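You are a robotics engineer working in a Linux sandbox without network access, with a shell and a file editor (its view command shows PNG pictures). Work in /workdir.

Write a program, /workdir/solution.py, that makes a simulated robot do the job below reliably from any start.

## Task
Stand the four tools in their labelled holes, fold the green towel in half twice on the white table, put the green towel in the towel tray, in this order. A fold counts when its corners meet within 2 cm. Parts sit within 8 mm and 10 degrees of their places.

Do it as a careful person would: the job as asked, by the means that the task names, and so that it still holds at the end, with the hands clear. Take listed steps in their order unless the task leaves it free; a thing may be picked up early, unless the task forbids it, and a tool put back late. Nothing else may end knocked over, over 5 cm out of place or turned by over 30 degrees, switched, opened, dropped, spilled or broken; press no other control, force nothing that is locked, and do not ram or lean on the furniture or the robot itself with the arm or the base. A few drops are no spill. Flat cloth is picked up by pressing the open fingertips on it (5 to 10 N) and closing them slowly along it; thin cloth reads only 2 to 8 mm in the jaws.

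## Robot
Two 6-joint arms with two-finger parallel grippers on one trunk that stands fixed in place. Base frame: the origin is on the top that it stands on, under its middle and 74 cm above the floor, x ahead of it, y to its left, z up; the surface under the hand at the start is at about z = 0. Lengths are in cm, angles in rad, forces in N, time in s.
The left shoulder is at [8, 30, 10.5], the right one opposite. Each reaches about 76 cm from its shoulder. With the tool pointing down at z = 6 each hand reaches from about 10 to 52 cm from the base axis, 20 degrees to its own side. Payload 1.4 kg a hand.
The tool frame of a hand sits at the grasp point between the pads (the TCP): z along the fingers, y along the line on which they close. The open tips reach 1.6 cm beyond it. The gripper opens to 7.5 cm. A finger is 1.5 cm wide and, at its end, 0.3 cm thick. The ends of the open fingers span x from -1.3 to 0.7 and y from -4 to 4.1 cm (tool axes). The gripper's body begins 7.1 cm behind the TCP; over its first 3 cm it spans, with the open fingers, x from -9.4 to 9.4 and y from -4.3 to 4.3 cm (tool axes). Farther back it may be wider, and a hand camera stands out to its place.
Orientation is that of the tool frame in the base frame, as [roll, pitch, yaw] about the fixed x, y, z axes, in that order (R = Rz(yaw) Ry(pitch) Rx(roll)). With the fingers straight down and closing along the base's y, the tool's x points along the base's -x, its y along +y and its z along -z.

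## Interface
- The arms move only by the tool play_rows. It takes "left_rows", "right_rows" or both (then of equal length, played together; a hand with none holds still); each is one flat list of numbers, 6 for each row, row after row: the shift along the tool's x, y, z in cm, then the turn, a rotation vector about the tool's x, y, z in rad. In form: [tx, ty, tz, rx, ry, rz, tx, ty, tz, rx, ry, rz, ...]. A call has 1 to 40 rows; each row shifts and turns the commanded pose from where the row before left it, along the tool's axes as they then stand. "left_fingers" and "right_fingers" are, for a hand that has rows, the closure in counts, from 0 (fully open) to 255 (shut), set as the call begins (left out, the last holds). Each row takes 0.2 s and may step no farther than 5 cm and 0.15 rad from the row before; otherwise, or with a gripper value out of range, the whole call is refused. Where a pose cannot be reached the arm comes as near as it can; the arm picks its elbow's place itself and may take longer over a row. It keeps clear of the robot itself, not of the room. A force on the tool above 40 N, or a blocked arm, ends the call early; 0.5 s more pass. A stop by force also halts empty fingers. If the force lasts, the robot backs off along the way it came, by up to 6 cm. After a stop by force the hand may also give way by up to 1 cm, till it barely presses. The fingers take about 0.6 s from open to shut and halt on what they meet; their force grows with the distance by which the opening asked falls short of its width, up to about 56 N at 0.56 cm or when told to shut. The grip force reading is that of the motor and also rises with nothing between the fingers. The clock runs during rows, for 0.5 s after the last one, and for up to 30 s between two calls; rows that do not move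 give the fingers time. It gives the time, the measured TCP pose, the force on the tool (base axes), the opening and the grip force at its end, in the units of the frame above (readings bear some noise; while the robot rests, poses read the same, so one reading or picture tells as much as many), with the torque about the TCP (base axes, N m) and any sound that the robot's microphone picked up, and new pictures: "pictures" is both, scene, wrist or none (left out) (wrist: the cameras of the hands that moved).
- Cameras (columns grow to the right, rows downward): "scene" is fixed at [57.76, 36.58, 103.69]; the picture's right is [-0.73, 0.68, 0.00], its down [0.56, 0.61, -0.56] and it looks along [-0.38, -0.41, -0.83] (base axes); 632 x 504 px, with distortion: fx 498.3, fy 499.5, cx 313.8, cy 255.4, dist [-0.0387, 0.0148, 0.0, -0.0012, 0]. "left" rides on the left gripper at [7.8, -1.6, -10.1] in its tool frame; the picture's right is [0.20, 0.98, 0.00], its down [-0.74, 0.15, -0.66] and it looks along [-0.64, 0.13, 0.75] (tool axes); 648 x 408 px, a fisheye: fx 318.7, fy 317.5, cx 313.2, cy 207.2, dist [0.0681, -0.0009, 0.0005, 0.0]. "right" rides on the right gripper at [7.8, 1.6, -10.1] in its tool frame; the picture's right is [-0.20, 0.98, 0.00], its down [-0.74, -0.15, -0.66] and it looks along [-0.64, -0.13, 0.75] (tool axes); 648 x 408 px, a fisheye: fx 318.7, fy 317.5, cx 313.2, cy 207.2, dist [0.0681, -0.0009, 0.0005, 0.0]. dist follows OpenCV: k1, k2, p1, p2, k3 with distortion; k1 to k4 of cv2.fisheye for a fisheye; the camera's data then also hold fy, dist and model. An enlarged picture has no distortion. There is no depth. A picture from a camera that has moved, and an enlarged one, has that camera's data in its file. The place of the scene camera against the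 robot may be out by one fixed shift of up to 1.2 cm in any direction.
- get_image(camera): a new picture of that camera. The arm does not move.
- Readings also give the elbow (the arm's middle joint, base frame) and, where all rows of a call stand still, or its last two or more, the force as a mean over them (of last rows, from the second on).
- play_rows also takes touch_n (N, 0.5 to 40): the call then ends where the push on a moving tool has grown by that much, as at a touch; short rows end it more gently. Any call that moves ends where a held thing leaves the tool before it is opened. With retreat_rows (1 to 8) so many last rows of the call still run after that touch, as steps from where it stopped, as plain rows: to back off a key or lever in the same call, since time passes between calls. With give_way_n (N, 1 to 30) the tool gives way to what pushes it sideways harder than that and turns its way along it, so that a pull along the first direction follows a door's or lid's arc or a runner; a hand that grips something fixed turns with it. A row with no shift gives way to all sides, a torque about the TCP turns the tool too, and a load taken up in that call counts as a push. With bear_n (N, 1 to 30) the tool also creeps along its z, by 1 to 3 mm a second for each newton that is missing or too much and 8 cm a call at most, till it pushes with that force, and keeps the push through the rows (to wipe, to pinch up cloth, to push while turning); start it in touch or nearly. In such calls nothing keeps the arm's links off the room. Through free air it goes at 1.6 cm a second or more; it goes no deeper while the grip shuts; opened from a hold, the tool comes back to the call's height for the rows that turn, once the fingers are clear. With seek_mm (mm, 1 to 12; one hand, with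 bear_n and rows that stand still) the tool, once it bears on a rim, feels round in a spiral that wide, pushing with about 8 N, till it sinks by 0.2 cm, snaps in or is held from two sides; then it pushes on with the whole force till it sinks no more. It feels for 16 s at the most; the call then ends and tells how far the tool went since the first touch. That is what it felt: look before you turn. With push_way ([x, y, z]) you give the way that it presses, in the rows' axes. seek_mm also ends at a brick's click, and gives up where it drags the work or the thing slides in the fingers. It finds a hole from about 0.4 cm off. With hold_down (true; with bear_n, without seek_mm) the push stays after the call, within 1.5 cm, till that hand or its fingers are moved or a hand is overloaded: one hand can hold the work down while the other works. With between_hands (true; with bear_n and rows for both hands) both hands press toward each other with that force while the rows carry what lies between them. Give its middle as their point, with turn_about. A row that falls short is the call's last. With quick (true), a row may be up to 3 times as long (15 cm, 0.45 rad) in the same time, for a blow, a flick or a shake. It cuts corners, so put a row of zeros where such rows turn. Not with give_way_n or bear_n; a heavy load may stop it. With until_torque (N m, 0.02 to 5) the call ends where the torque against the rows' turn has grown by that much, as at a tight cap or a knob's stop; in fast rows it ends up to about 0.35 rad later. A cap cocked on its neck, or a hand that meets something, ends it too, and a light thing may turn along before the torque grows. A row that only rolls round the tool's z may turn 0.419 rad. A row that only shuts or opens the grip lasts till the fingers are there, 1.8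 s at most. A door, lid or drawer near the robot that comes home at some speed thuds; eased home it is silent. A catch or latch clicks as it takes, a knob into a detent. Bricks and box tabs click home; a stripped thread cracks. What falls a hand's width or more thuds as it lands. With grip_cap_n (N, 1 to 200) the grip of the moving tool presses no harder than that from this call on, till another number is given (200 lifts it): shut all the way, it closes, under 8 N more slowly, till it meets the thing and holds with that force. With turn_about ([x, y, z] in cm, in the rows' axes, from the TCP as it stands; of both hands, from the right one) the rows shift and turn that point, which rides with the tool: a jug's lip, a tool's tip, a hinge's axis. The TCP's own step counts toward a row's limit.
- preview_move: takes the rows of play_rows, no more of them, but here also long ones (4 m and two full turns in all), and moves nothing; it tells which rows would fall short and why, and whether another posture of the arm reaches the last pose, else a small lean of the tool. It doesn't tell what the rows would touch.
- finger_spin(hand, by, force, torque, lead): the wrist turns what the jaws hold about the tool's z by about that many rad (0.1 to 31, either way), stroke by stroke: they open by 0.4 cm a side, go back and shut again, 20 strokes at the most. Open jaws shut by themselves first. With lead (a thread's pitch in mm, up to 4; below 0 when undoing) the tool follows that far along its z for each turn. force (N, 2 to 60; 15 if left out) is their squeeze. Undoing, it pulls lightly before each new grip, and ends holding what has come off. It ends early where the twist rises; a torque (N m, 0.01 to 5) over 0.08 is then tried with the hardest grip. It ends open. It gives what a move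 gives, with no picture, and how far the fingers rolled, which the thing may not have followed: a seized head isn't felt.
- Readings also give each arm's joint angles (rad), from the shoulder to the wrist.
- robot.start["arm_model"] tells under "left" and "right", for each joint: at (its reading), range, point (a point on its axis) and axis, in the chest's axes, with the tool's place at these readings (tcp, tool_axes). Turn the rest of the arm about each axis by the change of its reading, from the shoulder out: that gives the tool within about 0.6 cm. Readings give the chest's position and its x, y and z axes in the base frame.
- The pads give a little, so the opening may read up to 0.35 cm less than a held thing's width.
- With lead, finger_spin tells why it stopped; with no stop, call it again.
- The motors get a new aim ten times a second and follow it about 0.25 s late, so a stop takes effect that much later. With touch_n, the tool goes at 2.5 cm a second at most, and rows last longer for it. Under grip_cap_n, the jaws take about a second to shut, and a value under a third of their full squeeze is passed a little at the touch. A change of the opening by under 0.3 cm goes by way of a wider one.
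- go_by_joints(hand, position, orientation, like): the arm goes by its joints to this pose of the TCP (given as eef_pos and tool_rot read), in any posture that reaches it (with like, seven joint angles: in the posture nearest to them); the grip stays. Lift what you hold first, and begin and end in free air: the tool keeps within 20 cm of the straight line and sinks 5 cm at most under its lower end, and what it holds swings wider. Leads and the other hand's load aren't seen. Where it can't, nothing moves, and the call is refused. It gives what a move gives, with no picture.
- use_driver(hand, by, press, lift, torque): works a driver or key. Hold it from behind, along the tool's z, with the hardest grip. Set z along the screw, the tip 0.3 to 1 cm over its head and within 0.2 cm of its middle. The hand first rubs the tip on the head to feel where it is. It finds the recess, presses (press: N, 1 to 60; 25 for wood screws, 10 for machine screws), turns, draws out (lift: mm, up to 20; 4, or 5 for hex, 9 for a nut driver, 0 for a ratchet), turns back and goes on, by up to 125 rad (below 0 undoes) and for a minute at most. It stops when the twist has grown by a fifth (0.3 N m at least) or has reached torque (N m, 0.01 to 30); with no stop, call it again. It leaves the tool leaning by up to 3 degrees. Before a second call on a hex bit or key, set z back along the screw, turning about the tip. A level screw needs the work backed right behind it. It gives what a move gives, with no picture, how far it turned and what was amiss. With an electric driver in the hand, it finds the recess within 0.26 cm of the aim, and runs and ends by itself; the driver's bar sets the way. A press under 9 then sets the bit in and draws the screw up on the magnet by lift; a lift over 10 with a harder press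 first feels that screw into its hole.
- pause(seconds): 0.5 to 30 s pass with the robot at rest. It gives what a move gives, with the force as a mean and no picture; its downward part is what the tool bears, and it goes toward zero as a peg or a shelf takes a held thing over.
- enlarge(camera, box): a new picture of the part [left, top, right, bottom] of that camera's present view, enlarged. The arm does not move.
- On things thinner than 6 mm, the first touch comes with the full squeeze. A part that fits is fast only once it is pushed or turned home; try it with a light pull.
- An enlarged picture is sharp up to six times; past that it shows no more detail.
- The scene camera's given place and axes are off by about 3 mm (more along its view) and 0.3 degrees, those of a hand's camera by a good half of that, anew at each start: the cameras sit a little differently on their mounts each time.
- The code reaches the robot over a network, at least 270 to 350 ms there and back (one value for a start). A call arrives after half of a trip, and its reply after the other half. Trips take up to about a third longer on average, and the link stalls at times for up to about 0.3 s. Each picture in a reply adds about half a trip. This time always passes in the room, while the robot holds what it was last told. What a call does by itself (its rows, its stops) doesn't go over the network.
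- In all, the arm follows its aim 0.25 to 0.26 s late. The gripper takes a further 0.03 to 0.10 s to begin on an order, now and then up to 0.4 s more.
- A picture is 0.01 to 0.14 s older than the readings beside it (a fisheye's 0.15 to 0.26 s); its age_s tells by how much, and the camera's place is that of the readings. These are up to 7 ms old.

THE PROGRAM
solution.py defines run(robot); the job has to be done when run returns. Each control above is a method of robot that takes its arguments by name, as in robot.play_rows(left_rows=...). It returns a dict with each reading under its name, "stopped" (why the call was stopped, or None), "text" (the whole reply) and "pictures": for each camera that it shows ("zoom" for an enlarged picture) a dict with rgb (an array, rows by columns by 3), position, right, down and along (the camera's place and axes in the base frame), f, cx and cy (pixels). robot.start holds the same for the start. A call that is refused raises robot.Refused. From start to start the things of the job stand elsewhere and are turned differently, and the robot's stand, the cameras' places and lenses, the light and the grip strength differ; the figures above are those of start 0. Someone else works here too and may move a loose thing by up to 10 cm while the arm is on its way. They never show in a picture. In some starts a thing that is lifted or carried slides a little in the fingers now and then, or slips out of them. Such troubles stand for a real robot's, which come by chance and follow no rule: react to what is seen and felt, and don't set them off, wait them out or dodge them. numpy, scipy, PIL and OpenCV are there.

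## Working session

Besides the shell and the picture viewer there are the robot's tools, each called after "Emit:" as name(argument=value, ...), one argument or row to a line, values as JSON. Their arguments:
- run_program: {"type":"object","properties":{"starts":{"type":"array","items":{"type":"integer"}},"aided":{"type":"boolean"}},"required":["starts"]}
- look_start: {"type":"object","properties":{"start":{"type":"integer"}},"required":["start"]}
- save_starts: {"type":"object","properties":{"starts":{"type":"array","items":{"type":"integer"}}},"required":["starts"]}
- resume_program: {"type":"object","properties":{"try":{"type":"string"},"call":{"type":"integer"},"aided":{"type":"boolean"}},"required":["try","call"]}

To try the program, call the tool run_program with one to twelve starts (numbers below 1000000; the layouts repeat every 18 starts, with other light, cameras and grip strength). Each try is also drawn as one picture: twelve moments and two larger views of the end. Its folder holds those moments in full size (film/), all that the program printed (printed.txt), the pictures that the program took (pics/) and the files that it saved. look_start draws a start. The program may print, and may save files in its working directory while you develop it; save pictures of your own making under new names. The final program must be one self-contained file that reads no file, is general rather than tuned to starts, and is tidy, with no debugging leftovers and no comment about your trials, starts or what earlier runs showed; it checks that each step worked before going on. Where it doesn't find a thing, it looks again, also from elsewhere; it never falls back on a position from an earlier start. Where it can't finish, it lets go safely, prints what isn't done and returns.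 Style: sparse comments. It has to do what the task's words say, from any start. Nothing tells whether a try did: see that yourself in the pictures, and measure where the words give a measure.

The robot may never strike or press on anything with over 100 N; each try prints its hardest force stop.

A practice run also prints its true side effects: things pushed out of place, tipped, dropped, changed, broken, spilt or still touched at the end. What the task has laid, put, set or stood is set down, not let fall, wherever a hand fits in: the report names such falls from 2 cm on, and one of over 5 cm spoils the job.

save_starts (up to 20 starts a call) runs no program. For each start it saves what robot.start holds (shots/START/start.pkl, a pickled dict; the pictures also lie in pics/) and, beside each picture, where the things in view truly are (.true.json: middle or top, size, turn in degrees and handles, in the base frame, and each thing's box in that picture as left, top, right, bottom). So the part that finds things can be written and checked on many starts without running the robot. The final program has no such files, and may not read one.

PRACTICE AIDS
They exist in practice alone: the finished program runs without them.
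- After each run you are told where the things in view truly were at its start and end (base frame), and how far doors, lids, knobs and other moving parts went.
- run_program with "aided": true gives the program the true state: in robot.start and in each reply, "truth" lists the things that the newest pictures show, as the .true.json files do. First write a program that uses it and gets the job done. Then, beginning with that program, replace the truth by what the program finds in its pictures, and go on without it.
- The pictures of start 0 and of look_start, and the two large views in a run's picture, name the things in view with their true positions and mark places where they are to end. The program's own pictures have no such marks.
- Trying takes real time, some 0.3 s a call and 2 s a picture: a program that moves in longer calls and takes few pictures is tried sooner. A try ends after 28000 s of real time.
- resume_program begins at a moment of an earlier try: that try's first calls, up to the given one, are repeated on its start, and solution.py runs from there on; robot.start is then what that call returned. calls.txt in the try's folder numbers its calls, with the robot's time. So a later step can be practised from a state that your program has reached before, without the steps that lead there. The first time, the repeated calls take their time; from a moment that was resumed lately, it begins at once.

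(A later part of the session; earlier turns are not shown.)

```bash
cd /workdir && sed -n 1,390p src/50_tools.py | grep -v "^\s*note(" 
```

```text
PAD = vec(-0.3, 0, 0)
TOOL_GRIP_N = 45
HOLE_SEARCH = [(0, 0), (0, 0), (-0.35, 0), (0.35, 0), (0, 0.3), (0, -0.3), (-0.7, 0), (0.7, 0),
               (-0.4, 0.35), (0.4, -0.35), (0.4, 0.35), (-0.4, -0.35), (-1.05, 0), (1.05, 0)]


def aligning(a, b):
    """The least rotation that takes direction a to direction b."""
    axis = np.cross(a, b)
    return turn(unit(axis) * np.arctan2(norm(axis), a @ b))


def tool_in_hand(pose, hand):
    return Pose(hand.to_local(pose.pos), hand.rot.T @ pose.rot)


def hand_holding(pose, held):
    rot = pose.rot @ held.rot.T
    return Pose(pose.pos - rot @ held.pos, rot)


def load_of(tool, held):
    heights = np.linspace(tool.radius, tool.length - tool.radius, 7)
    return held.to_world(heights[:, None] * UP), np.full(len(heights), tool.radius)


def upright_at(point):
    return [Pose(point, turn(UP * yaw)) for yaw in np.radians(np.arange(0, 360, 10))]


class TopGrip:
    """Takes a standing tool from above."""

    def __init__(self, tool, yaw, tilt, cost):
        self.tool, self.yaw, self.tilt, self.cost = tool, yaw, tilt, cost
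        self.jaws, self.rise = 2 * tool.radius + 2.4, tool.length - tool.grip + 3.2

    def pose(self, where, tilt=None):
        rot = pointing(self.yaw, self.tilt if tilt is None else tilt)
        return Pose(where.to_world(self.tool.grip * UP) - rot @ PAD, rot)


class SideGrip:
    """Takes a lying tool, the fingers slanting toward its foot (or its head if reversed), tips just off the table."""

    def __init__(self, tool, along, tilt, cost, lean=0.0, reverse=False):
        self.tool, self.along, self.tilt, self.cost, self.lean, self.reverse = tool, along, tilt, cost, lean, reverse
        self.jaws, self.rise = 2 * tool.radius + 2.2, tool.radius + 3.8

    def pose(self, where, tilt=None):
        yaw = bearing(where.rot[:, 2]) + (0 if self.reverse else np.pi)
        rot = turn(self.lean * where.rot[:, 2]) @ pointing(yaw, self.tilt if tilt is None else tilt)
        tips = where.to_world((self.along + 0.4) * UP) - UP * min(self.tool.radius - 0.1 - 2 * abs(self.lean), 1.2)
        return Pose(tips - min((rot @ vec(x, 0, z) for x, z, _ in FINGER[:2]), key=lambda tip: tip[2]), rot)


class Transfer:
    """A way to move a tool: the grip, the hand's pose at the far end and the least room at either end."""

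    def __init__(self, grip=None, goal=None, room=-9.0, score=-99.0):
        self.grip, self.goal, self.room, self.score = grip, goal, room, score


def best_of(transfers):
    return max(transfers, key=lambda transfer: transfer.score, default=Transfer())


class ToolJob:
    def __init__(self, rig):
        self.rig, self.arm = rig, rig.right
        self.rack, self.loose, self.placed, self.held = None, {}, {}, None
        self.handled, self.sightings, self.failures = [], [], dict.fromkeys(TOOLS, 0)

    def others(self, tool=None):
        return {other: pose for other, pose in {**self.loose, **self.placed}.items() if other is not tool}

    def obstacles(self, without=None):
        found = [rod(pose.to_world(0.5 * UP), pose.to_world((tool.length - tool.radius + 0.2) * UP), tool.radius)
                 for tool, pose in self.others(without).items()]
        return found + ([] if self.rack is None else [block(self.rack, RACK_SOLIDS[1][0])])

    def space(self, opening, without=None, held=None):
        return Space(self.arm, self.obstacles(without), opening, held and load_of(without, held))

    def mouth(self, tool):
        return self.rack.to_world(HOLES[tool.hole])

    def views(self):
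        """Pictures of the table with the doubt in their camera's place, the handiest first."""
        for middle, half in (((29, -41), (20, 21)), ((28, 5), (22, 28)), ((0, -45), (16, 18))):
            spots = Map(np.subtract(middle, half), np.add(middle, half), 5.0).points(2)
            self.rig.stand_aside(self.arm, spots, self.obstacles())
            yield self.rig.zoom(box_corners(at(middle, 5), at(half, 5))), 0.0
        for view in self.rig.look_around(self.arm, self.obstacles()):
            yield view, 0.5

    def survey(self):
        """Finds the rack and every tool that is not yet in its hole."""
        self.loose = {}
        for view, doubt in self.views():
            for tool in [tool for tool in (CLEANER, GLUE, NEEDLES, BRUSH) if tool not in self.others()]:
                seat = self.rack and Pose(self.mouth(tool) - HOLE_DEPTH * UP, np.eye(3))
                if seat and tool in self.handled and stands_in_hole(view, tool, seat, self.others()):
                    self.placed[tool] = seat
                elif (pose := find_tool(view, tool, self.others(), doubt, self.rack)) is not None:
                    self.loose[tool] = pose
            self.rack = self.rack or find_rack(view, self.others(), doubt)
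            if self.rack is not None and len(self.others()) == len(TOOLS):
                break
        if self.rack is None:
            raise Failed("the rack is not to be seen")

    def room_to_pick(self, grip):
        grasp = grip.pose(self.loose[grip.tool])
        if min(self.arm.margin(grasp), self.arm.margin(grasp.raised(grip.rise))) < 0.04:
            return -9.0
        space = self.space(grip.jaws, grip.tool)
        return min(space.room(grasp.raised(height)) for height in (0, 2, grip.rise))

    def best_goal(self, tool, held, places, roll=0.0):
        """The best hand pose that brings the held tool to one of the places."""
        space, options = self.space(2 * tool.radius + 1.6, tool), []
        for place in places:
            goal = hand_holding(place, held)
            depth = HOLE_DEPTH if place.pos[2] > HOLE_DEPTH else 0
            spare = min(self.arm.margin(goal.raised(height)) for height in (-depth, 1))
            if spare > 0.03:
                room = min(space.room(goal.raised(height)) for height in (0.2 - depth, -depth / 3, 1.5))
                score = min(room, 1.5) + 3 * min(spare, 0.12) - 0.2 * abs(self.arm.inverse(goal)[5] - roll)
                if not is_standing(place):
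                    score -= abs(wrap(bearing(-place.rot[:, 2]) - bearing(goal.pos - self.arm.base)))
                options.append(Transfer(None, goal, room, score))
        return best_of(options)

    def plan(self, groups, places):
        """The best transfer by the roomiest grip of any of the groups."""
        options = []
        for grips in groups:
            room, grip = max(((min(self.room_to_pick(grip), 1.6), grip) for grip in grips),
                             key=lambda option: option[0] - option[1].cost)
            if room > 0:
                where = self.loose[grip.tool]
                grasp = grip.pose(where)
                end = self.best_goal(grip.tool, tool_in_hand(where, grasp), places, self.arm.inverse(grasp)[5])
                options.append(Transfer(grip, end.goal, min(room, end.room), room - grip.cost + end.score))
        return best_of(options)

    def free_spots(self, tool):
        spots = [vec(x, y, 0) for x in range(28, 41, 4) for y in range(-48, -23, 4)]
        towel = find_towel(self.rig.scene)
        gaps = self.obstacles(tool) + [lambda spot: -towel.depth(spot)] * bool(towel)
        return sorted(spots, key=lambda spot: 0.1 * norm(spot - [34, -38, 0]) - min(12, *(g(spot) for g in gaps)))[:2]

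    def standing_places(self, tool):
        return [place for spot in self.free_spots(tool) for place in upright_at(spot)]

    def lying_places(self, tool):
        spot = self.free_spots(tool)[0] + tool.radius * UP
        inward = bearing(self.arm.base - spot) + np.linspace(-1.5, 1.5, 11)
        return [lying(spot - tool.length / 2 * heading(direction), direction) for direction in inward]

    def plan_upright(self, tool):
        """Into its hole, or first onto the table for a fallen tool that can stand there."""
        where = self.loose[tool]
        if is_standing(where):
            outward = bearing(where.pos - self.arm.base)
            groups = [[TopGrip(tool, outward + off, tilt, 0.4 * abs(off) + 1.5 * tilt)
                       for off in np.radians(np.arange(-90, 91, 15))] for tilt in (0, 0.15, 0.3, 0.45)]
        else:
            spots = (4.8, 5.5) if tool is BRUSH else (tool.grip - 0.7,)
            groups = [[SideGrip(tool, along, tilt, 0.7 - tilt)] for tilt in (0.68, 0.6, 0.52, 0.4) for along in spots]
        direct = is_standing(where) or tool is BRUSH
        return self.plan(groups, upright_at(self.mouth(tool)) if direct else self.standing_places(tool))

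    def plan_clearing(self, tool):
        """To a spot where the hand has room to take the lying tool at a slant."""
        ways = list(product((0.45, 0.3, 0.6, 0.15), (0, 0.25, -0.2, 0.5), (0, 0.14, -0.14)))
        groups = [[SideGrip(tool, tool.length * part, tilt, abs(tilt) + abs(part - 0.45) + 2 * abs(lean), lean, reverse)
                   for part, tilt, lean in ways] for reverse in (False, True)]
        return self.plan(groups, self.lying_places(tool))

    def sight_hole(self, tool, entry):
        """Where the hole is by this posture's own readings, which err alike each time."""
        above, jaws = self.arm.eased(entry.raised(1.0), 0.02), 2 * tool.radius + 2.2
        self.rig.travel(self.space(max(jaws, self.arm.opening)), above, jaws=jaws)
        self.rig.settle({self.arm: above}, 0.5)
        view = self.rig.hand_view(self.arm)
        guess, spread, blurs = self.rack, vec(0.8, 0.8, 0.5, 0.03, 0.03, 0.05), (14, 8, 4, 2)
        for hand, rack in self.sightings:
            if hand.angle_to(above) < 0.9:
                guess, spread, blurs = rack, vec(0.2, 0.2, 0.1, 0.006, 0.006, 0.012), (7, 3)
        swing = guess.rot @ self.rack.rot.T
        cue = rack_cue(view, {other: Pose(guess.to_world(self.rack.to_local(pose.pos)), swing @ pose.rot)
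                              for other, pose in self.others().items()})
        rack = fit_pose([cue], guess, spread, blurs)
        found = {other.hole: find_hole(view, rack, other.hole, 0.7) for other in TOOLS if other not in self.placed}
        holes = [hole for hole, (centre, contrast) in found.items()
                 if contrast > 0.35 and view.shows(view.project(centre), 22)]
        if holes:
            marks = Landmarks(view, HOLES[holes], view.project([found[hole][0] for hole in holes]))
            rack = fit_pose([cue, marks], guess, spread, (3,), start=rack)
        mouth, contrast = find_hole(view, rack, tool.hole)
        if contrast < 0.25 and cue.agreement(rack)[0] < 0.92:
            self.sightings = []
            raise Failed(f"the hole for the {tool.name} is not to be seen")
        self.sightings.append((above, rack))
        return mouth, unit(mouth - view.pos), unit(UP + rack.rot[:, 2])

    def pick(self, grip):
        rig, arm, tool = self.rig, self.arm, grip.tool
        where = self.loose[tool]
        lookouts = [arm.eased(grip.pose(where, tilt).raised(grip.rise), 0.02) for tilt in (0.25, grip.tilt)]
        space = self.space(max(arm.opening, grip.jaws))
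        steeper = grip.tilt > 0.35 and lookouts[0] is not None and space.room(lookouts[0]) > 1.5
        rig.travel(space, lookouts[0 if steeper else 1], jaws=grip.jaws, rest=1)
        seen = find_tool(rig.hand_view(arm), tool, self.others(tool), 0.5, self.rack, where.rot[:, 2])
        if seen is None or norm(seen.pos - where.pos) > 2.5 or seen.rot[:, 2] @ where.rot[:, 2] < 0.95:
            raise Failed(f"the {tool.name} is no longer where it was")
        grasp = grip.pose(seen)
        if is_standing(where):
            rig.go(arm, grasp.raised(grip.rise - 0.5), grasp.raised(1.0), step=1.2, touch_n=12)
            rig.settle({arm: grasp}, 0.12)
        else:
            rig.go(arm, grasp.raised(grip.rise - 1.5), grasp.raised(1.0), step=1.2)
            rig.settle({arm: grasp.raised(1.0)}, 0.15)
            if rig.go(arm, grasp.raised(-2.0 if tool.radius < 1.2 else 0), step=0.2, touch_n=4)["stopped"]:
                seen = seen.raised(arm.pose.pos[2] - grasp.pos[2])
        self.handled.append(tool)
        rig.go(arm, arm.pose, jaws=0, grip_cap_n=TOOL_GRIP_N, rest=6)
        self.check_hold(tool)
        held, width = tool_in_hand(seen, arm.pose), arm.opening
        rig.go(arm, arm.pose.raised(3), step=1.0, rest=2)
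        if arm.opening < width - 0.2:
            rig.go(arm, arm.pose.raised(-3), step=0.25, touch_n=4)
            raise Failed(f"the {tool.name} has slid in the fingers")
        self.held = held
        del self.loose[tool]

    def holds(self, tool):
        return abs(self.arm.opening + 0.1 - 2 * tool.radius) < 0.55

    def check_hold(self, tool):
        if not self.holds(tool):
            raise Failed(f"the {tool.name} is not in the fingers")

    def sight_held(self, tool):
        """Looks at how the tool sits in the fingers, which centre it between them."""
        self.check_hold(tool)
        view, hand, held = self.rig.hand_view(self.arm), self.arm.pose, self.held
        slanted = held.rot[2, 2] > -0.8
        pinch = held.to_local(vec(0, 0, 1) if slanted else PAD)[2]
        pivot = held.to_world(pinch * UP)
        guess = held.turned(aligning(held.rot[:, 2], unit(held.rot[:, 2] * [1, 0, 1])), pivot).moved([0, -pivot[1], 0])
        view.pos, view.rot = guess.to_local(hand.to_local(view.pos)), guess.rot.T @ hand.rot.T @ view.rot
        cue = tool_cue(view, tool, np.zeros(3), {})
        spread = [0, 0.15, 0.2, 0, 0.03, 0.05] if slanted else [0.2, 0.2, 0.2, 0.015, 0.015, 0]
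        seen = fit_tool(cue, Pose(np.zeros(3), np.eye(3)), pinch, spread, (10, 5, 2.5, 1.5))
        self.held = Pose(guess.to_world(seen.pos), guess.rot @ seen.rot) if cue.agreement(seen)[0] > 0.6 else guess

    def carry(self, tool, goal):
        self.check_hold(tool)
        self.rig.travel(self.space(self.arm.opening, tool, self.held), self.arm.eased(goal, 0.02), step=2.5, rest=1)

    def plumb(self, rot, foot, normal=UP):
        """The hand's pose, turned about as rot, with the held tool upright and its foot at this point."""
        rot = aligning(rot @ self.held.rot[:, 2], normal) @ rot
        return Pose(foot - rot @ self.held.pos, rot)

    def insert(self, tool, rot, mouth, sight, normal):
        """A camera is least sure along its line of sight; where the foot meets the rack, that doubt is settled."""
        rig, arm = self.rig, self.arm
        self.carry(tool, self.plumb(rot, mouth + 2.2 * UP))
        across = unit(rot[:, 1] * [1, 1, 0])
        for attempt, (ahead, aside) in enumerate(HOLE_SEARCH):
            if attempt % 6 < 2:
                self.sight_held(tool)
            entry = self.plumb(rot, mouth + ahead * np.cross(across, UP) + aside * across, normal)
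            if attempt == 0:
                rig.go(arm, arm.eased(entry.moved(1.5 * normal), 0.01), entry.moved(0.8 * normal), step=0.6, swing=0.05)
            rig.settle({arm: entry.moved(0.8 * normal)})
            rig.go(arm, arm.pose.moved(-(HOLE_DEPTH + 2.5) * normal), step=0.3, touch_n=8)
            depth = (entry.pos - arm.pose.pos) @ normal
            if attempt == 0 and depth < 1.6:
                mouth = mouth - sight * depth / (sight @ normal)
            elif 0.7 < depth < HOLE_DEPTH - 0.5:
                rig.go(arm, arm.pose, rest=10, bear_n=8, push_way=(-normal @ arm.pose.rot).tolist())
                depth = (entry.pos - arm.pose.pos) @ normal
            self.check_hold(tool)
            if depth > HOLE_DEPTH - 1.0:
                return
            rig.go(arm, arm.eased(arm.pose.moved((max(depth, 0) + 0.9) * normal), 0.01), step=0.6, rest=1)
        raise Failed(f"the {tool.name} does not go into its hole")

    def let_go(self):
        rig, arm = self.rig, self.arm
        self.held = None
        rig.go(arm, arm.pose, jaws=min(arm.opening + 1.6, FULL_OPENING), rest=3)
        away = UP if arm.pose.rot[2, 2] < -0.75 else unit(0.3 * UP - arm.pose.rot[:, 2])
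        path = [arm.eased(arm.pose.moved(distance * away), 0.02) for distance in (1.2, 2.4, 3.6)]
        rig.go(arm, arm.pose, *takewhile(bool, path), step=1.5)

    def set_down(self, tool, goal):
        self.carry(tool, goal.raised(2.0))
        if is_standing(Pose(goal.pos, goal.rot @ self.held.rot)):
            foot = goal.to_world(self.held.pos)
            self.sight_held(tool)
            goal = self.plumb(goal.rot, foot)
            self.rig.go(self.arm, goal.raised(1.5), step=0.6, swing=0.05)
        self.rig.go(self.arm, goal.raised(-1.8), step=0.25, touch_n=4)
        self.let_go()

    def free_hand(self, tool):
        """Sets down what is still in the fingers: on a free spot or, failing that, right where it is."""
        if self.held is not None and self.holds(tool):
            ends = [] if tool is BRUSH else [self.best_goal(tool, self.held, self.standing_places(tool))]
            if not ends or ends[0].room < 0.3:
                ends.append(self.best_goal(tool, self.held, self.lying_places(tool)))
            with suppress(Failed):
                if best_of(ends).goal is not None:
                    return self.set_down(tool, best_of(ends).goal)
            self.rig.go(self.arm, self.arm.pose.raised(-self.arm.pose.pos[2]), step=0.4, touch_n=4)
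        self.let_go()

    def choose(self):
        """Tools on the rack come first, then standing ones, since they are in the way of the others."""
        def rank(tool):
            where = self.loose[tool]
            return self.failures[tool] // 2, where.pos[2] < RACK_TOP, not is_standing(where), tool is BRUSH

        plans = {}
        for tool in [tool for tool in TOOLS if tool in self.loose and rank(tool) == min(map(rank, self.loose))]:
            plans[tool] = self.plan_upright(tool)
            if plans[tool].room > 0.9:
                break
        return max(plans.items(), key=lambda item: item[1].room)

    def advance(self, tool, plan):
        standing = is_standing(self.loose[tool])
        direct = standing or tool is BRUSH
        if not standing and plan.room < (0.9 if self.handled.count(tool) % 3 < 2 else 0.1):
            clearing = self.plan_clearing(tool)
            if clearing.room > plan.room:
                plan, direct = clearing, False
        if plan.room < 0.1:
            raise Failed(f"there is no room to move the {tool.name}")
        if not direct:
            self.pick(plan.grip)
            return self.set_down(tool, plan.goal)
        hole = self.sight_hole(tool, plan.goal)
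        self.pick(plan.grip)
        self.insert(tool, plan.goal.rot, *hole)
        seat = Pose(self.arm.pose.to_world(self.held.pos), self.arm.pose.rot @ self.held.rot)
        self.let_go()
        if not stands_in_hole(self.rig.hand_view(self.arm), tool, seat, self.others()):
            self.loose[tool] = seat
            raise Failed(f"the {tool.name} does not seem to stand in its hole")
        self.placed[tool] = Pose(self.mouth(tool) - HOLE_DEPTH * UP, aligning(seat.rot[:, 2], UP) @ seat.rot)

    def run(self):
        for _ in range(20):
            if len(self.placed) < len(TOOLS):
                self.survey()
            if not self.loose or min(self.failures[tool] for tool in self.loose) >= 5:
                break
            tool, plan = self.choose()
            try:
                self.advance(tool, plan)
            except Failed as problem:
                print("Trying again:", problem)
                self.failures[tool] += 1
                self.free_hand(tool)

    def undone(self):
        return [f"the {tool.name} is not in its hole" for tool in TOOLS if tool not in self.placed]
```

```bash
cd /workdir && ls runs/071_start123/pics | grep png | sort -n | tr '\n' ' ' | sed 's/.png//g; s/ight//g; s/oom//g'; echo; ls runs/071_start120/pics | grep png | sort -n | awk -F_ '$1<175' | tr '\n' ' '| sed 's/.png//g; s/ight//g; s/oom//g'; python3 dev/pm.py 4 450 71_123 full r-8 r-7 r-6 r-5 r-4 r-3 r-2 r-1 z-7 z-6 z-5 z-1
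```

```text
000_left 000_r 000_scene 004_scene 005_z 007_r 011_r 019_r 026_r 029_z 031_r 034_r 042_r 048_r 051_z 053_r 056_r 064_r 071_r 073_z 076_r 090_z 092_r 095_r 106_z 108_r 121_z 124_r 126_r 134_r 142_r 171_r 177_r 190_r 195_z 198_z 202_z 205_z 
000_left 000_r 000_scene 006_scene 007_z 010_r 012_r 022_r 032_r 035_z 037_r 040_r 047_r 055_r 058_z 060_r 063_r 071_r 080_r 083_z 086_r 088_r 102_z 104_r 107_r 116_r 122_r 139_r 144_z 146_scene 147_z 149_r 159_r 167_left 170_left 172_left 
```

View /workdir/v/m.png

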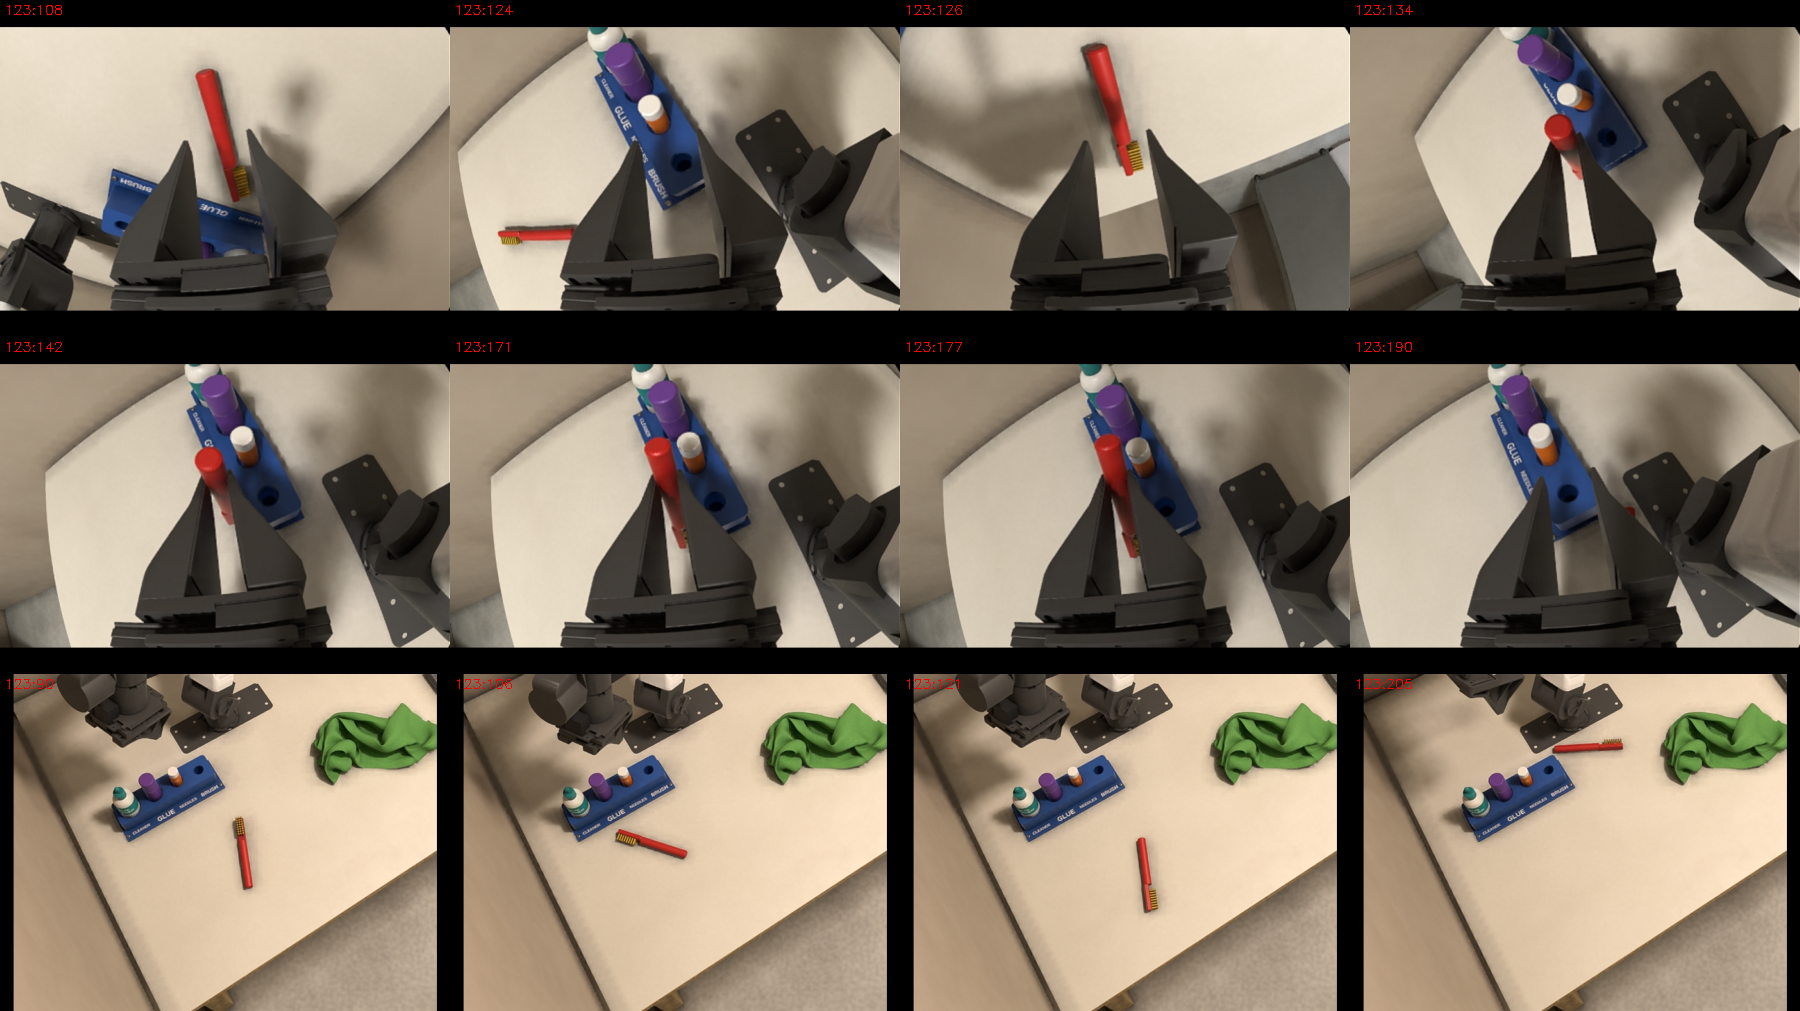

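```bash
cd /workdir && grep -n "note(" src/50_tools.py | cut -c1-200; grep -h "\] held" runs/06[4-9]_*/notes.txt | head -4; sed -n 1,84p src/22_fit.py; grep -n "def tool_cue" -A22 src/40_things.py;  grep -n "def stands_in_hole" -A12 src/40_things.py; grep -n "^BRUSH" -A3 src/40_things.py; python3 dev/pm.py 4 450 71_120 full 88 102 107 116 122 139 144 71_123 95
```

```text
110:        note("survey", {t.name: (p.to_world([0, 0, t.length / 2]), round(np.degrees(bearing(p.rot[:, 2])) + 90)) for t, p in self.loose.items()}, [t.name for t in self.placed])
204:        note("hole", tool.name, holes, mouth - self.mouth(tool), mouth - rack.to_world(HOLES[tool.hole]), np.degrees(rack.rot[:2, 2]), contrast, np.round(cue.agreement(rack), 2))
219:        note("seen", tool.name, seen and (seen.to_world(tool.grip * UP) - where.to_world(tool.grip * UP), np.degrees(seen.rot[:, 2] - where.rot[:, 2])))
230:                note("table at", arm.pose.pos - grasp.pos, arm.force)
234:        note("gripped", arm.opening, arm.pose.pos - grasp.pos, arm.force)
263:        note("held", guess.pos, seen.pos, np.degrees(seen.rot[:2, 2]), np.round(cue.agreement(seen), 2))
289:            note("lowered", depth, arm.force, arm.opening, truth_of(tool))
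295:                note("pushed", depth, arm.pose.pos - entry.pos, arm.force, arm.opening, truth_of(tool))
318:        note("set down", self.arm.pose.pos - goal.pos, truth_of(tool))
348:        note("plan", tool.name, plan.room, plan.grip and {k: round(v, 2) for k, v in vars(plan.grip).items() if k != "tool"}, plan.goal and self.arm.inverse(plan.goal))
352:            note("clearing", clearing.room, clearing.grip and {k: round(v, 2) for k, v in vars(clearing.grip).items() if k != "tool"})
[17 33s] held [-0.72 -0.    6.13] [-0.28  0.01 -0.04] [ 0.1  -0.98] [0.93 0.96]
[37 73s] held [-0.87  0.    7.57] [-0.69 -0.15  0.48] [ 0.6  -1.22] [0.96 0.97]
[57 114s] held [1.52 0.   6.67] [-0.67  0.05  0.35] [-0.5   0.13] [0.96 0.98]
[78 163s] held [-4.31  0.    4.93] [ 0.11 -0.15 -0.1 ] [-1.09 -0.03] [0.77 0.74]
def lathe(*rings):
    """Points of a round, convex solid from (height, radius) pairs."""
    angles = np.linspace(0, 2 * np.pi, 20, endpoint=False)
    return np.array([[r * np.cos(a), r * np.sin(a), z] for z, r in rings for a in angles])


def box_corners(centre, half):
    return np.asarray(centre) + np.array([[x, y, z] for x in (-1, 1) for y in (-1, 1) for z in (-1, 1)]) * half


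def beyond_hull(corners, points):
    """Signed distance of 2-D points from the convex hull of corners, negative inside."""
    hull = corners[cv2.convexHull(corners.astype(np.float32), returnPoints=False)[:, 0]]
    edges = unit(np.roll(hull, -1, 0) - hull)
    normals = np.c_[edges[:, 1], -edges[:, 0]]
    return (points @ normals.T - (hull * normals).sum(1)).max(-1)


class Silhouette:
    """Compares convex solids, each coloured (1) or not (0), with a colour mask."""

    def __init__(self, view, solids, mask, hidden):
        self.view, self.solids, self.mask, self.hidden = view, solids, mask, hidden

    def drawn(self, pose, pixels, blur):
        shade = np.zeros(len(pixels))
        eye = pose.to_local(self.view.pos)
        for points, coloured in sorted(self.solids, key=lambda solid: -norm(solid[0].mean(0) - eye)):
            cover = 0.5 - 0.5 * np.tanh(0.85 * beyond_hull(self.view.project(pose.to_world(points)), pixels) / blur)
            shade += cover * (coloured - shade)
        return shade

    def surroundings(self, pose, margin):
        corners = self.view.project(pose.to_world(np.vstack([points for points, _ in self.solids])))
        low, high = np.clip([corners.min(0) - margin, corners.max(0) + margin], 0, self.view.size - 1)
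        return low + np.random.default_rng(0).random((9000, 2)) * (high - low)

    def errors_near(self, pose, blur):
        pixels = self.surroundings(pose, 3 * blur + 3)
        known = sample(cv2.GaussianBlur((~self.hidden).astype(np.float32), (0, 0), blur), pixels)
        seen = sample(cv2.GaussianBlur((self.mask & ~self.hidden).astype(np.float32), (0, 0), blur), pixels)
        seen, drawn = seen / np.maximum(known, 0.1), self.drawn(pose, pixels, blur)
        telling = np.flatnonzero((known > 0.8) & (abs(seen + drawn - 1) < 0.94))[:900]
        weight = 30 / np.sqrt(len(telling) + 50)
        return lambda p: weight * (self.drawn(p, pixels[telling], blur) - seen[telling])

    def agreement(self, pose):
        """Overlap of model and mask, and the share of the model that is in sight."""
        pixels = self.surroundings(pose, 3)
        column, row = np.round(pixels).astype(int).T
        drawn, seen, known = self.drawn(pose, pixels, 1.0) > 0.5, self.mask[row, column], ~self.hidden[row, column]
        both = (drawn & seen & known).sum()
        return both / (((drawn | seen) & known).sum() + 1), both / (drawn.sum() + 1)


class Landmarks:
    """Points of a model with the pixels at which they are seen."""

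    def __init__(self, view, points, pixels):
        self.errors = lambda pose: 6 * (view.project(pose.to_world(points)) - pixels).ravel()

    def errors_near(self, pose, blur):
        return self.errors


def fit_pose(cues, guess, spread, blurs=(6, 3, 1.5), start=None):
    """The pose that suits the cues; spread is the guess's doubt along and about x, y, z (0 is fixed)."""
    spread = np.asarray(spread, float)
    free = spread > 0

    def pose_of(x):
        change = np.zeros(6)
        change[free] = x * spread[free]
        return Pose(guess.pos + change[:3], turn(change[3:]) @ guess.rot)

    start = start or guess
    x = np.r_[start.pos - guess.pos, rotvec(start.rot @ guess.rot.T)][free] / spread[free]
    for blur in blurs:
        terms = [cue.errors_near(pose_of(x), blur) for cue in cues]
        x = x + least_squares(lambda d: np.concatenate([x + d] + [term(pose_of(x + d)) for term in terms]),
                              np.zeros_like(x), max_nfev=12, xtol=1e-3, ftol=1e-3).x
    return pose_of(x)


49:def tool_cue(view, tool, point, others):
50-    scale = view.scale(point)
51-    mask = grown(colour_mask(view, tool.colour), 2 + 0.1 * scale) & colour_mask(view, tool.colour, 0.6)
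52-    mask = closed(mask, 1 + 0.2 * scale)
53-    return Silhouette(view, tool.solids, mask, hidden_by(view, others, point) & ~grown(mask, 1))
54-
55-
56-def fit_tool(cue, guess, height, spread, blurs=(6, 3, 1.5)):
57-    """Fits the tool's pose, turning it about the point this high on its axis."""
58-    lift = vec(0, 0, height)
59-    shifted = Silhouette(cue.view, [(points - lift, coloured) for points, coloured in cue.solids], cue.mask, cue.hidden)
60-    pose = fit_pose([shifted], Pose(guess.to_world(lift), guess.rot), spread, blurs)
61-    return Pose(pose.to_world(-lift), pose.rot)
62-
63-
64-def find_tool(view, tool, others, doubt=0.0, rack=None, likely=UP):
65-    """The tool's pose on the table or the rack, or None; doubt (cm) is that of the camera's height."""
66-    best, least = None, 0.6
67-    for blob in blobs(closed(colour_mask(view, tool.colour), 3) & ~view.blind, 25)[:4]:
68-        pixels = pixels_of(blob)
69-        middle = view.on_level(pixels.mean(0), tool.colour_middle[2])
70-        flat = view.on_level(pixels, RACK_TOP + tool.radius)
71-        if rack is None or block(rack, RACK_SOLIDS[1][0])(flat.mean(0)) > tool.radius + 0.1:
93:def stands_in_hole(view, tool, seat, others):
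94-    cue = tool_cue(view, tool, seat.pos, others)
95-    sunk, showing = (view.covered_by(seat.to_world(lathe((low, tool.radius + 0.4), (high, tool.radius + 0.4))))
96-                     for low, high in ((-1, HOLE_DEPTH + 1), (HOLE_DEPTH + 1, tool.length + 1)))
97-    cue.hidden |= sunk & ~showing
98-    pose = fit_tool(cue, seat, HOLE_DEPTH, [0.1, 0.1, 0.5, 0.03, 0.03, 0])
99-    note("in hole?", tool.name, pose.pos - seat.pos, np.degrees(pose.rot[:2, 2]), np.round(cue.agreement(pose), 2))
100-    return cue.agreement(pose)[0] > 0.55 and norm(pose.pos - seat.pos) < 1.5 and pose.rot[2, 2] > 0.97
101-
102-
103-def rack_cue(view, others):
104-    blue = ndimage.binary_fill_holes(closed(colour_mask(view, "blue"), 3))
105-    unsure = (hsv_of(view)[2] < 0.13) | view.blind
19:BRUSH = Tool("brush", "red", 0.7, 13.0,
20-             [(lathe((0, 0.55), (0.15, 0.7), (9.0, 0.7)), 1), (box_corners([-0.35, 0, 11], [0.35, 0.65, 2]), 1),
21-              (box_corners([0.6, 0, 11.15], [0.6, 0.5, 1.65]), 0)], 7.5, 3)
22-TOOLS = (NEEDLES, GLUE, CLEANER, BRUSH)
```

View /workdir/v/m.png

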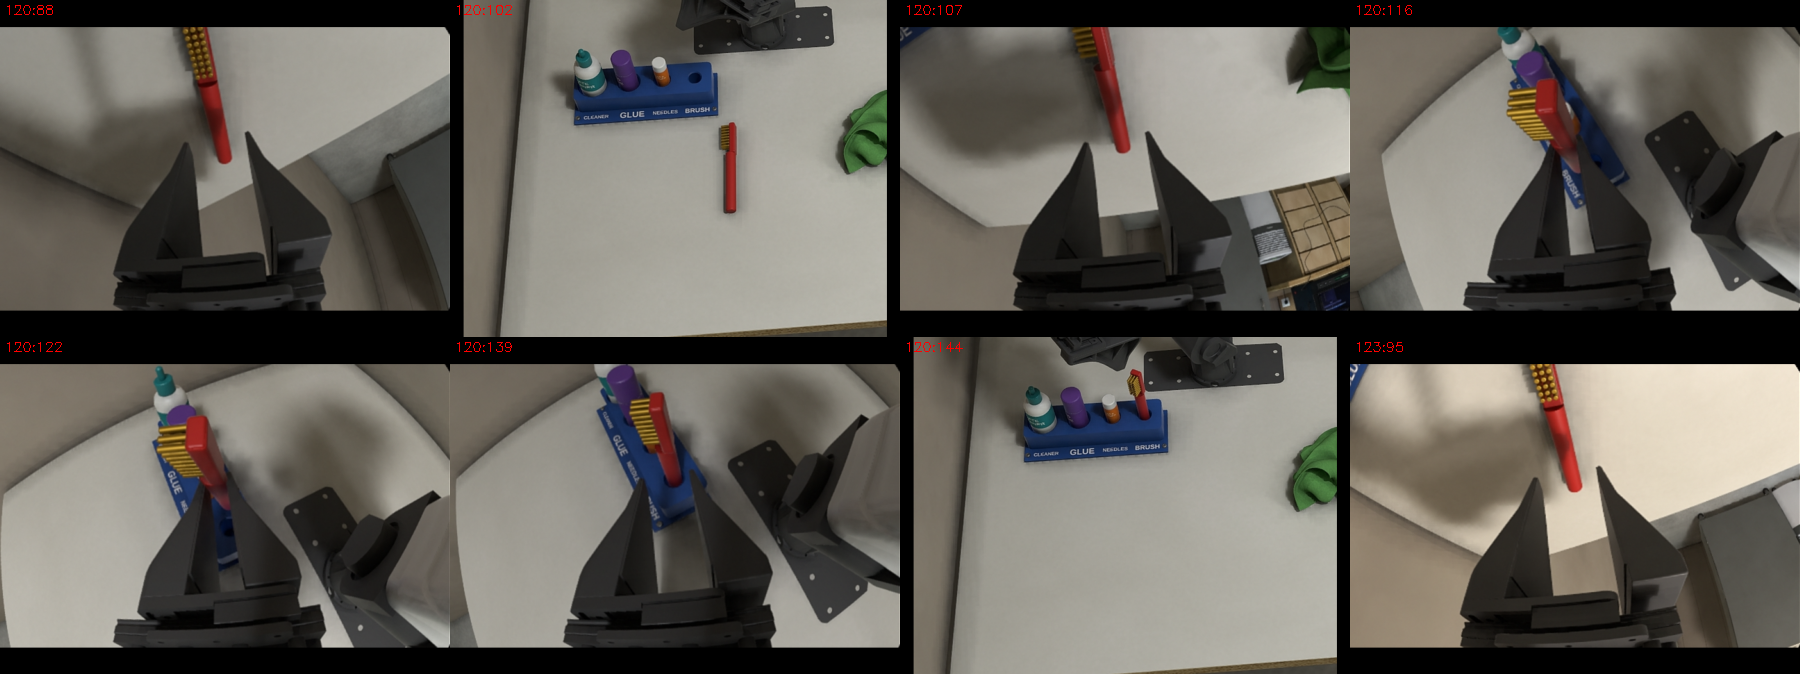

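```bash
cd /workdir && sed -n 1,48p src/40_things.py; sed -n 64,92p src/40_things.py; cat src/12_colour.py | sed -n 1,40p; grep -h "\] held" runs/0[4-6]*_*/notes.txt | awk '{print $(NF-1)}' | tr -d '[' | sort -n | head -30 | tr '\n' ' '
```

```text
class Tool:
    """Its frame sits in the middle of its foot, z along the tool."""

    def __init__(self, name, colour, radius, length, solids, grip, hole):
        self.name, self.colour, self.radius, self.length = name, colour, radius, length
        self.solids, self.grip, self.hole = solids, grip, hole
        self.points = np.vstack([points for points, _ in solids])
        self.colour_middle = np.mean(next(points for points, coloured in solids if coloured), 0)


CLEANER = Tool("plate cleaner", "teal", 1.75, 11.6,
               [(lathe((0, 1.5), (0.3, 1.75), (4.15, 1.75)), 0), (lathe((4.15, 1.75), (7.1, 1.75)), 1),
                (lathe((7.1, 1.75), (7.7, 1.7), (8.3, 1.35), (8.7, 0.9)), 0), (lathe((8.7, 0.92), (10.05, 0.92)), 1),
                (lathe((10.05, 0.33), (11.3, 0.33), (11.6, 0.1)), 1)], 7.0, 0)
GLUE = Tool("bed glue", "purple", 1.3, 9.2,
            [(lathe((0, 1.3), (1.4, 1.3)), 0), (lathe((1.4, 1.3), (9.05, 1.3), (9.2, 1.15)), 1)], 7.6, 1)
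NEEDLES = Tool("needle tube", "orange", 0.9, 7.4,
               [(lathe((0, 0.75), (0.15, 0.9), (6.35, 0.9)), 1), (lathe((6.35, 0.95), (7.4, 0.95)), 0)], 6.3, 2)
BRUSH = Tool("brush", "red", 0.7, 13.0,
             [(lathe((0, 0.55), (0.15, 0.7), (9.0, 0.7)), 1), (box_corners([-0.35, 0, 11], [0.35, 0.65, 2]), 1),
              (box_corners([0.6, 0, 11.15], [0.6, 0.5, 1.65]), 0)], 7.5, 3)
TOOLS = (NEEDLES, GLUE, CLEANER, BRUSH)

# Rack frame: on the table under the block's middle, x toward the labels, y from the widest hole to the narrowest.
RACK_TOP, HOLE_DEPTH = 3.4, 3.0
HOLES = np.array([[0, y, RACK_TOP] for y in (-6.72, -1.87, 2.63, 7.03)])
HOLE_RADII = (1.9, 1.45, 1.06, 0.86)
RACK_SOLIDS = [(box_corners([0.95, 0, 0.15], [3.38, 9.75, 0.15]), 1),
               (np.vstack([box_corners([0, 0, RACK_TOP / 2], half + (RACK_TOP / 2,))
                           for half in ((2.4, 8.95), (2.1, 9.25))]), 1)]


def lying(foot, direction):
    along = heading(direction)
    return Pose(foot, np.column_stack([UP, np.cross(along, UP), along]))


def is_standing(pose):
    return pose.rot[2, 2] > 0.7


def hidden_by(view, others, point):
    """What the hand, and those tools that are nearer than the point, may hide."""
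    masks = [grown(view.covered_by(pose.to_world(tool.points)), 0.4 * view.scale(pose.pos))
             for tool, pose in others.items() if norm((pose.pos - view.pos)[:2]) < norm((point - view.pos)[:2])]
    return np.any(masks + [view.blind], 0)


def find_tool(view, tool, others, doubt=0.0, rack=None, likely=UP):
    """The tool's pose on the table or the rack, or None; doubt (cm) is that of the camera's height."""
    best, least = None, 0.6
    for blob in blobs(closed(colour_mask(view, tool.colour), 3) & ~view.blind, 25)[:4]:
        pixels = pixels_of(blob)
        middle = view.on_level(pixels.mean(0), tool.colour_middle[2])
        flat = view.on_level(pixels, RACK_TOP + tool.radius)
        if rack is None or block(rack, RACK_SOLIDS[1][0])(flat.mean(0)) > tool.radius + 0.1:
            flat = view.on_level(pixels, tool.radius)
        guesses = [] if tool is BRUSH else [Pose(at(middle, 0), np.eye(3))]
        axis = bearing(np.linalg.eigh(np.cov(flat[:, :2].T))[1][:, 1])
        for direction in [axis, axis + np.pi] + ([bearing(likely)] if likely[2] < 0.7 else []):
            guesses.append(lying(flat.mean(0) - tool.colour_middle[2] * heading(direction), direction))
        for guess in guesses:
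            scale = view.scale(guess.pos)
            if not on_table(guess.to_world(tool.colour_middle), -3 * doubt) or len(pixels) < 1.5 * scale ** 2:
                continue
            cue = tool_cue(view, tool, guess.pos, others)
            spread = [2, 2, doubt, 0.06 * doubt, 0.06 * doubt, 0 if is_standing(guess) else 0.5]
            pose = fit_tool(cue, guess, tool.length / 2, spread, (0.6 * scale, 0.25 * scale, 1.5))
            overlap, in_sight = cue.agreement(pose)
            score = overlap + 0.08 * pose.rot[:, 2] @ likely - max(0, 0.6 - in_sight)
            if score > least and abs(pose.pos[2] - guess.pos[2]) < 3:
                best, least = pose, score
        if least > 0.85:
            break
    return best


# Hue from, hue to (degrees) and least saturation.
COLOURS = {"red": (-14, 11, 0.5), "orange": (13, 31, 0.5), "green": (78, 138, 0.28), "teal": (158, 198, 0.4),
           "blue": (205, 250, 0.16), "purple": (256, 300, 0.25)}


def balanced(rgb):
    """The picture without its colour cast, judged by its bright, pale pixels."""
    pixels = rgb[::4, ::4].reshape(-1, 3).astype(np.float32)
    top, low = pixels.max(1), pixels.min(1)
    pale = pixels[(top < 250) & (top > 70) & (low > 0.68 * top) & (pixels[:, 2] < 1.12 * pixels[:, 1])]
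    white = np.median(pale[pale.sum(1) >= np.median(pale.sum(1))], 0) if len(pale) > 200 else np.ones(3)
    return (rgb * (white.mean() / white / 255)).astype(np.float32)


def hsv_of(view):
    if view.hsv is None:
        view.hsv = cv2.split(cv2.cvtColor(cv2.GaussianBlur(balanced(view.rgb), (0, 0), 0.6), cv2.COLOR_RGB2HSV))
    return view.hsv


def colour_mask(view, colour, strictness=1.0):
    hue, saturation, value = hsv_of(view)
    low, high, least = COLOURS[colour]
    slack = 20 * (1 - strictness)
    mask = (hue - low + slack) % 360 < high - low + 2 * slack
    return opened(mask & (saturation > least * strictness) & (saturation * value > 0.045 * strictness), 1)


def disc(radius):
    return cv2.getStructuringElement(cv2.MORPH_ELLIPSE, (2 * int(radius) + 1,) * 2)


def grown(mask, radius):
    return cv2.dilate(mask.astype(np.uint8), disc(radius)) > 0


def shrunk(mask, radius):
    return cv2.erode(mask.astype(np.uint8), disc(radius)) > 0


-0.2, -0.2, 0. 0. 0. 0. 0.37 0.45 0.49 0.5 0.52 0.65 0.7 0.7 0.7 0.7 0.7 0.7 0.7 0.7 0.7 0.7 0.7 0.7 0.71 0.71 0.71 0.72 0.72 0.73 
```

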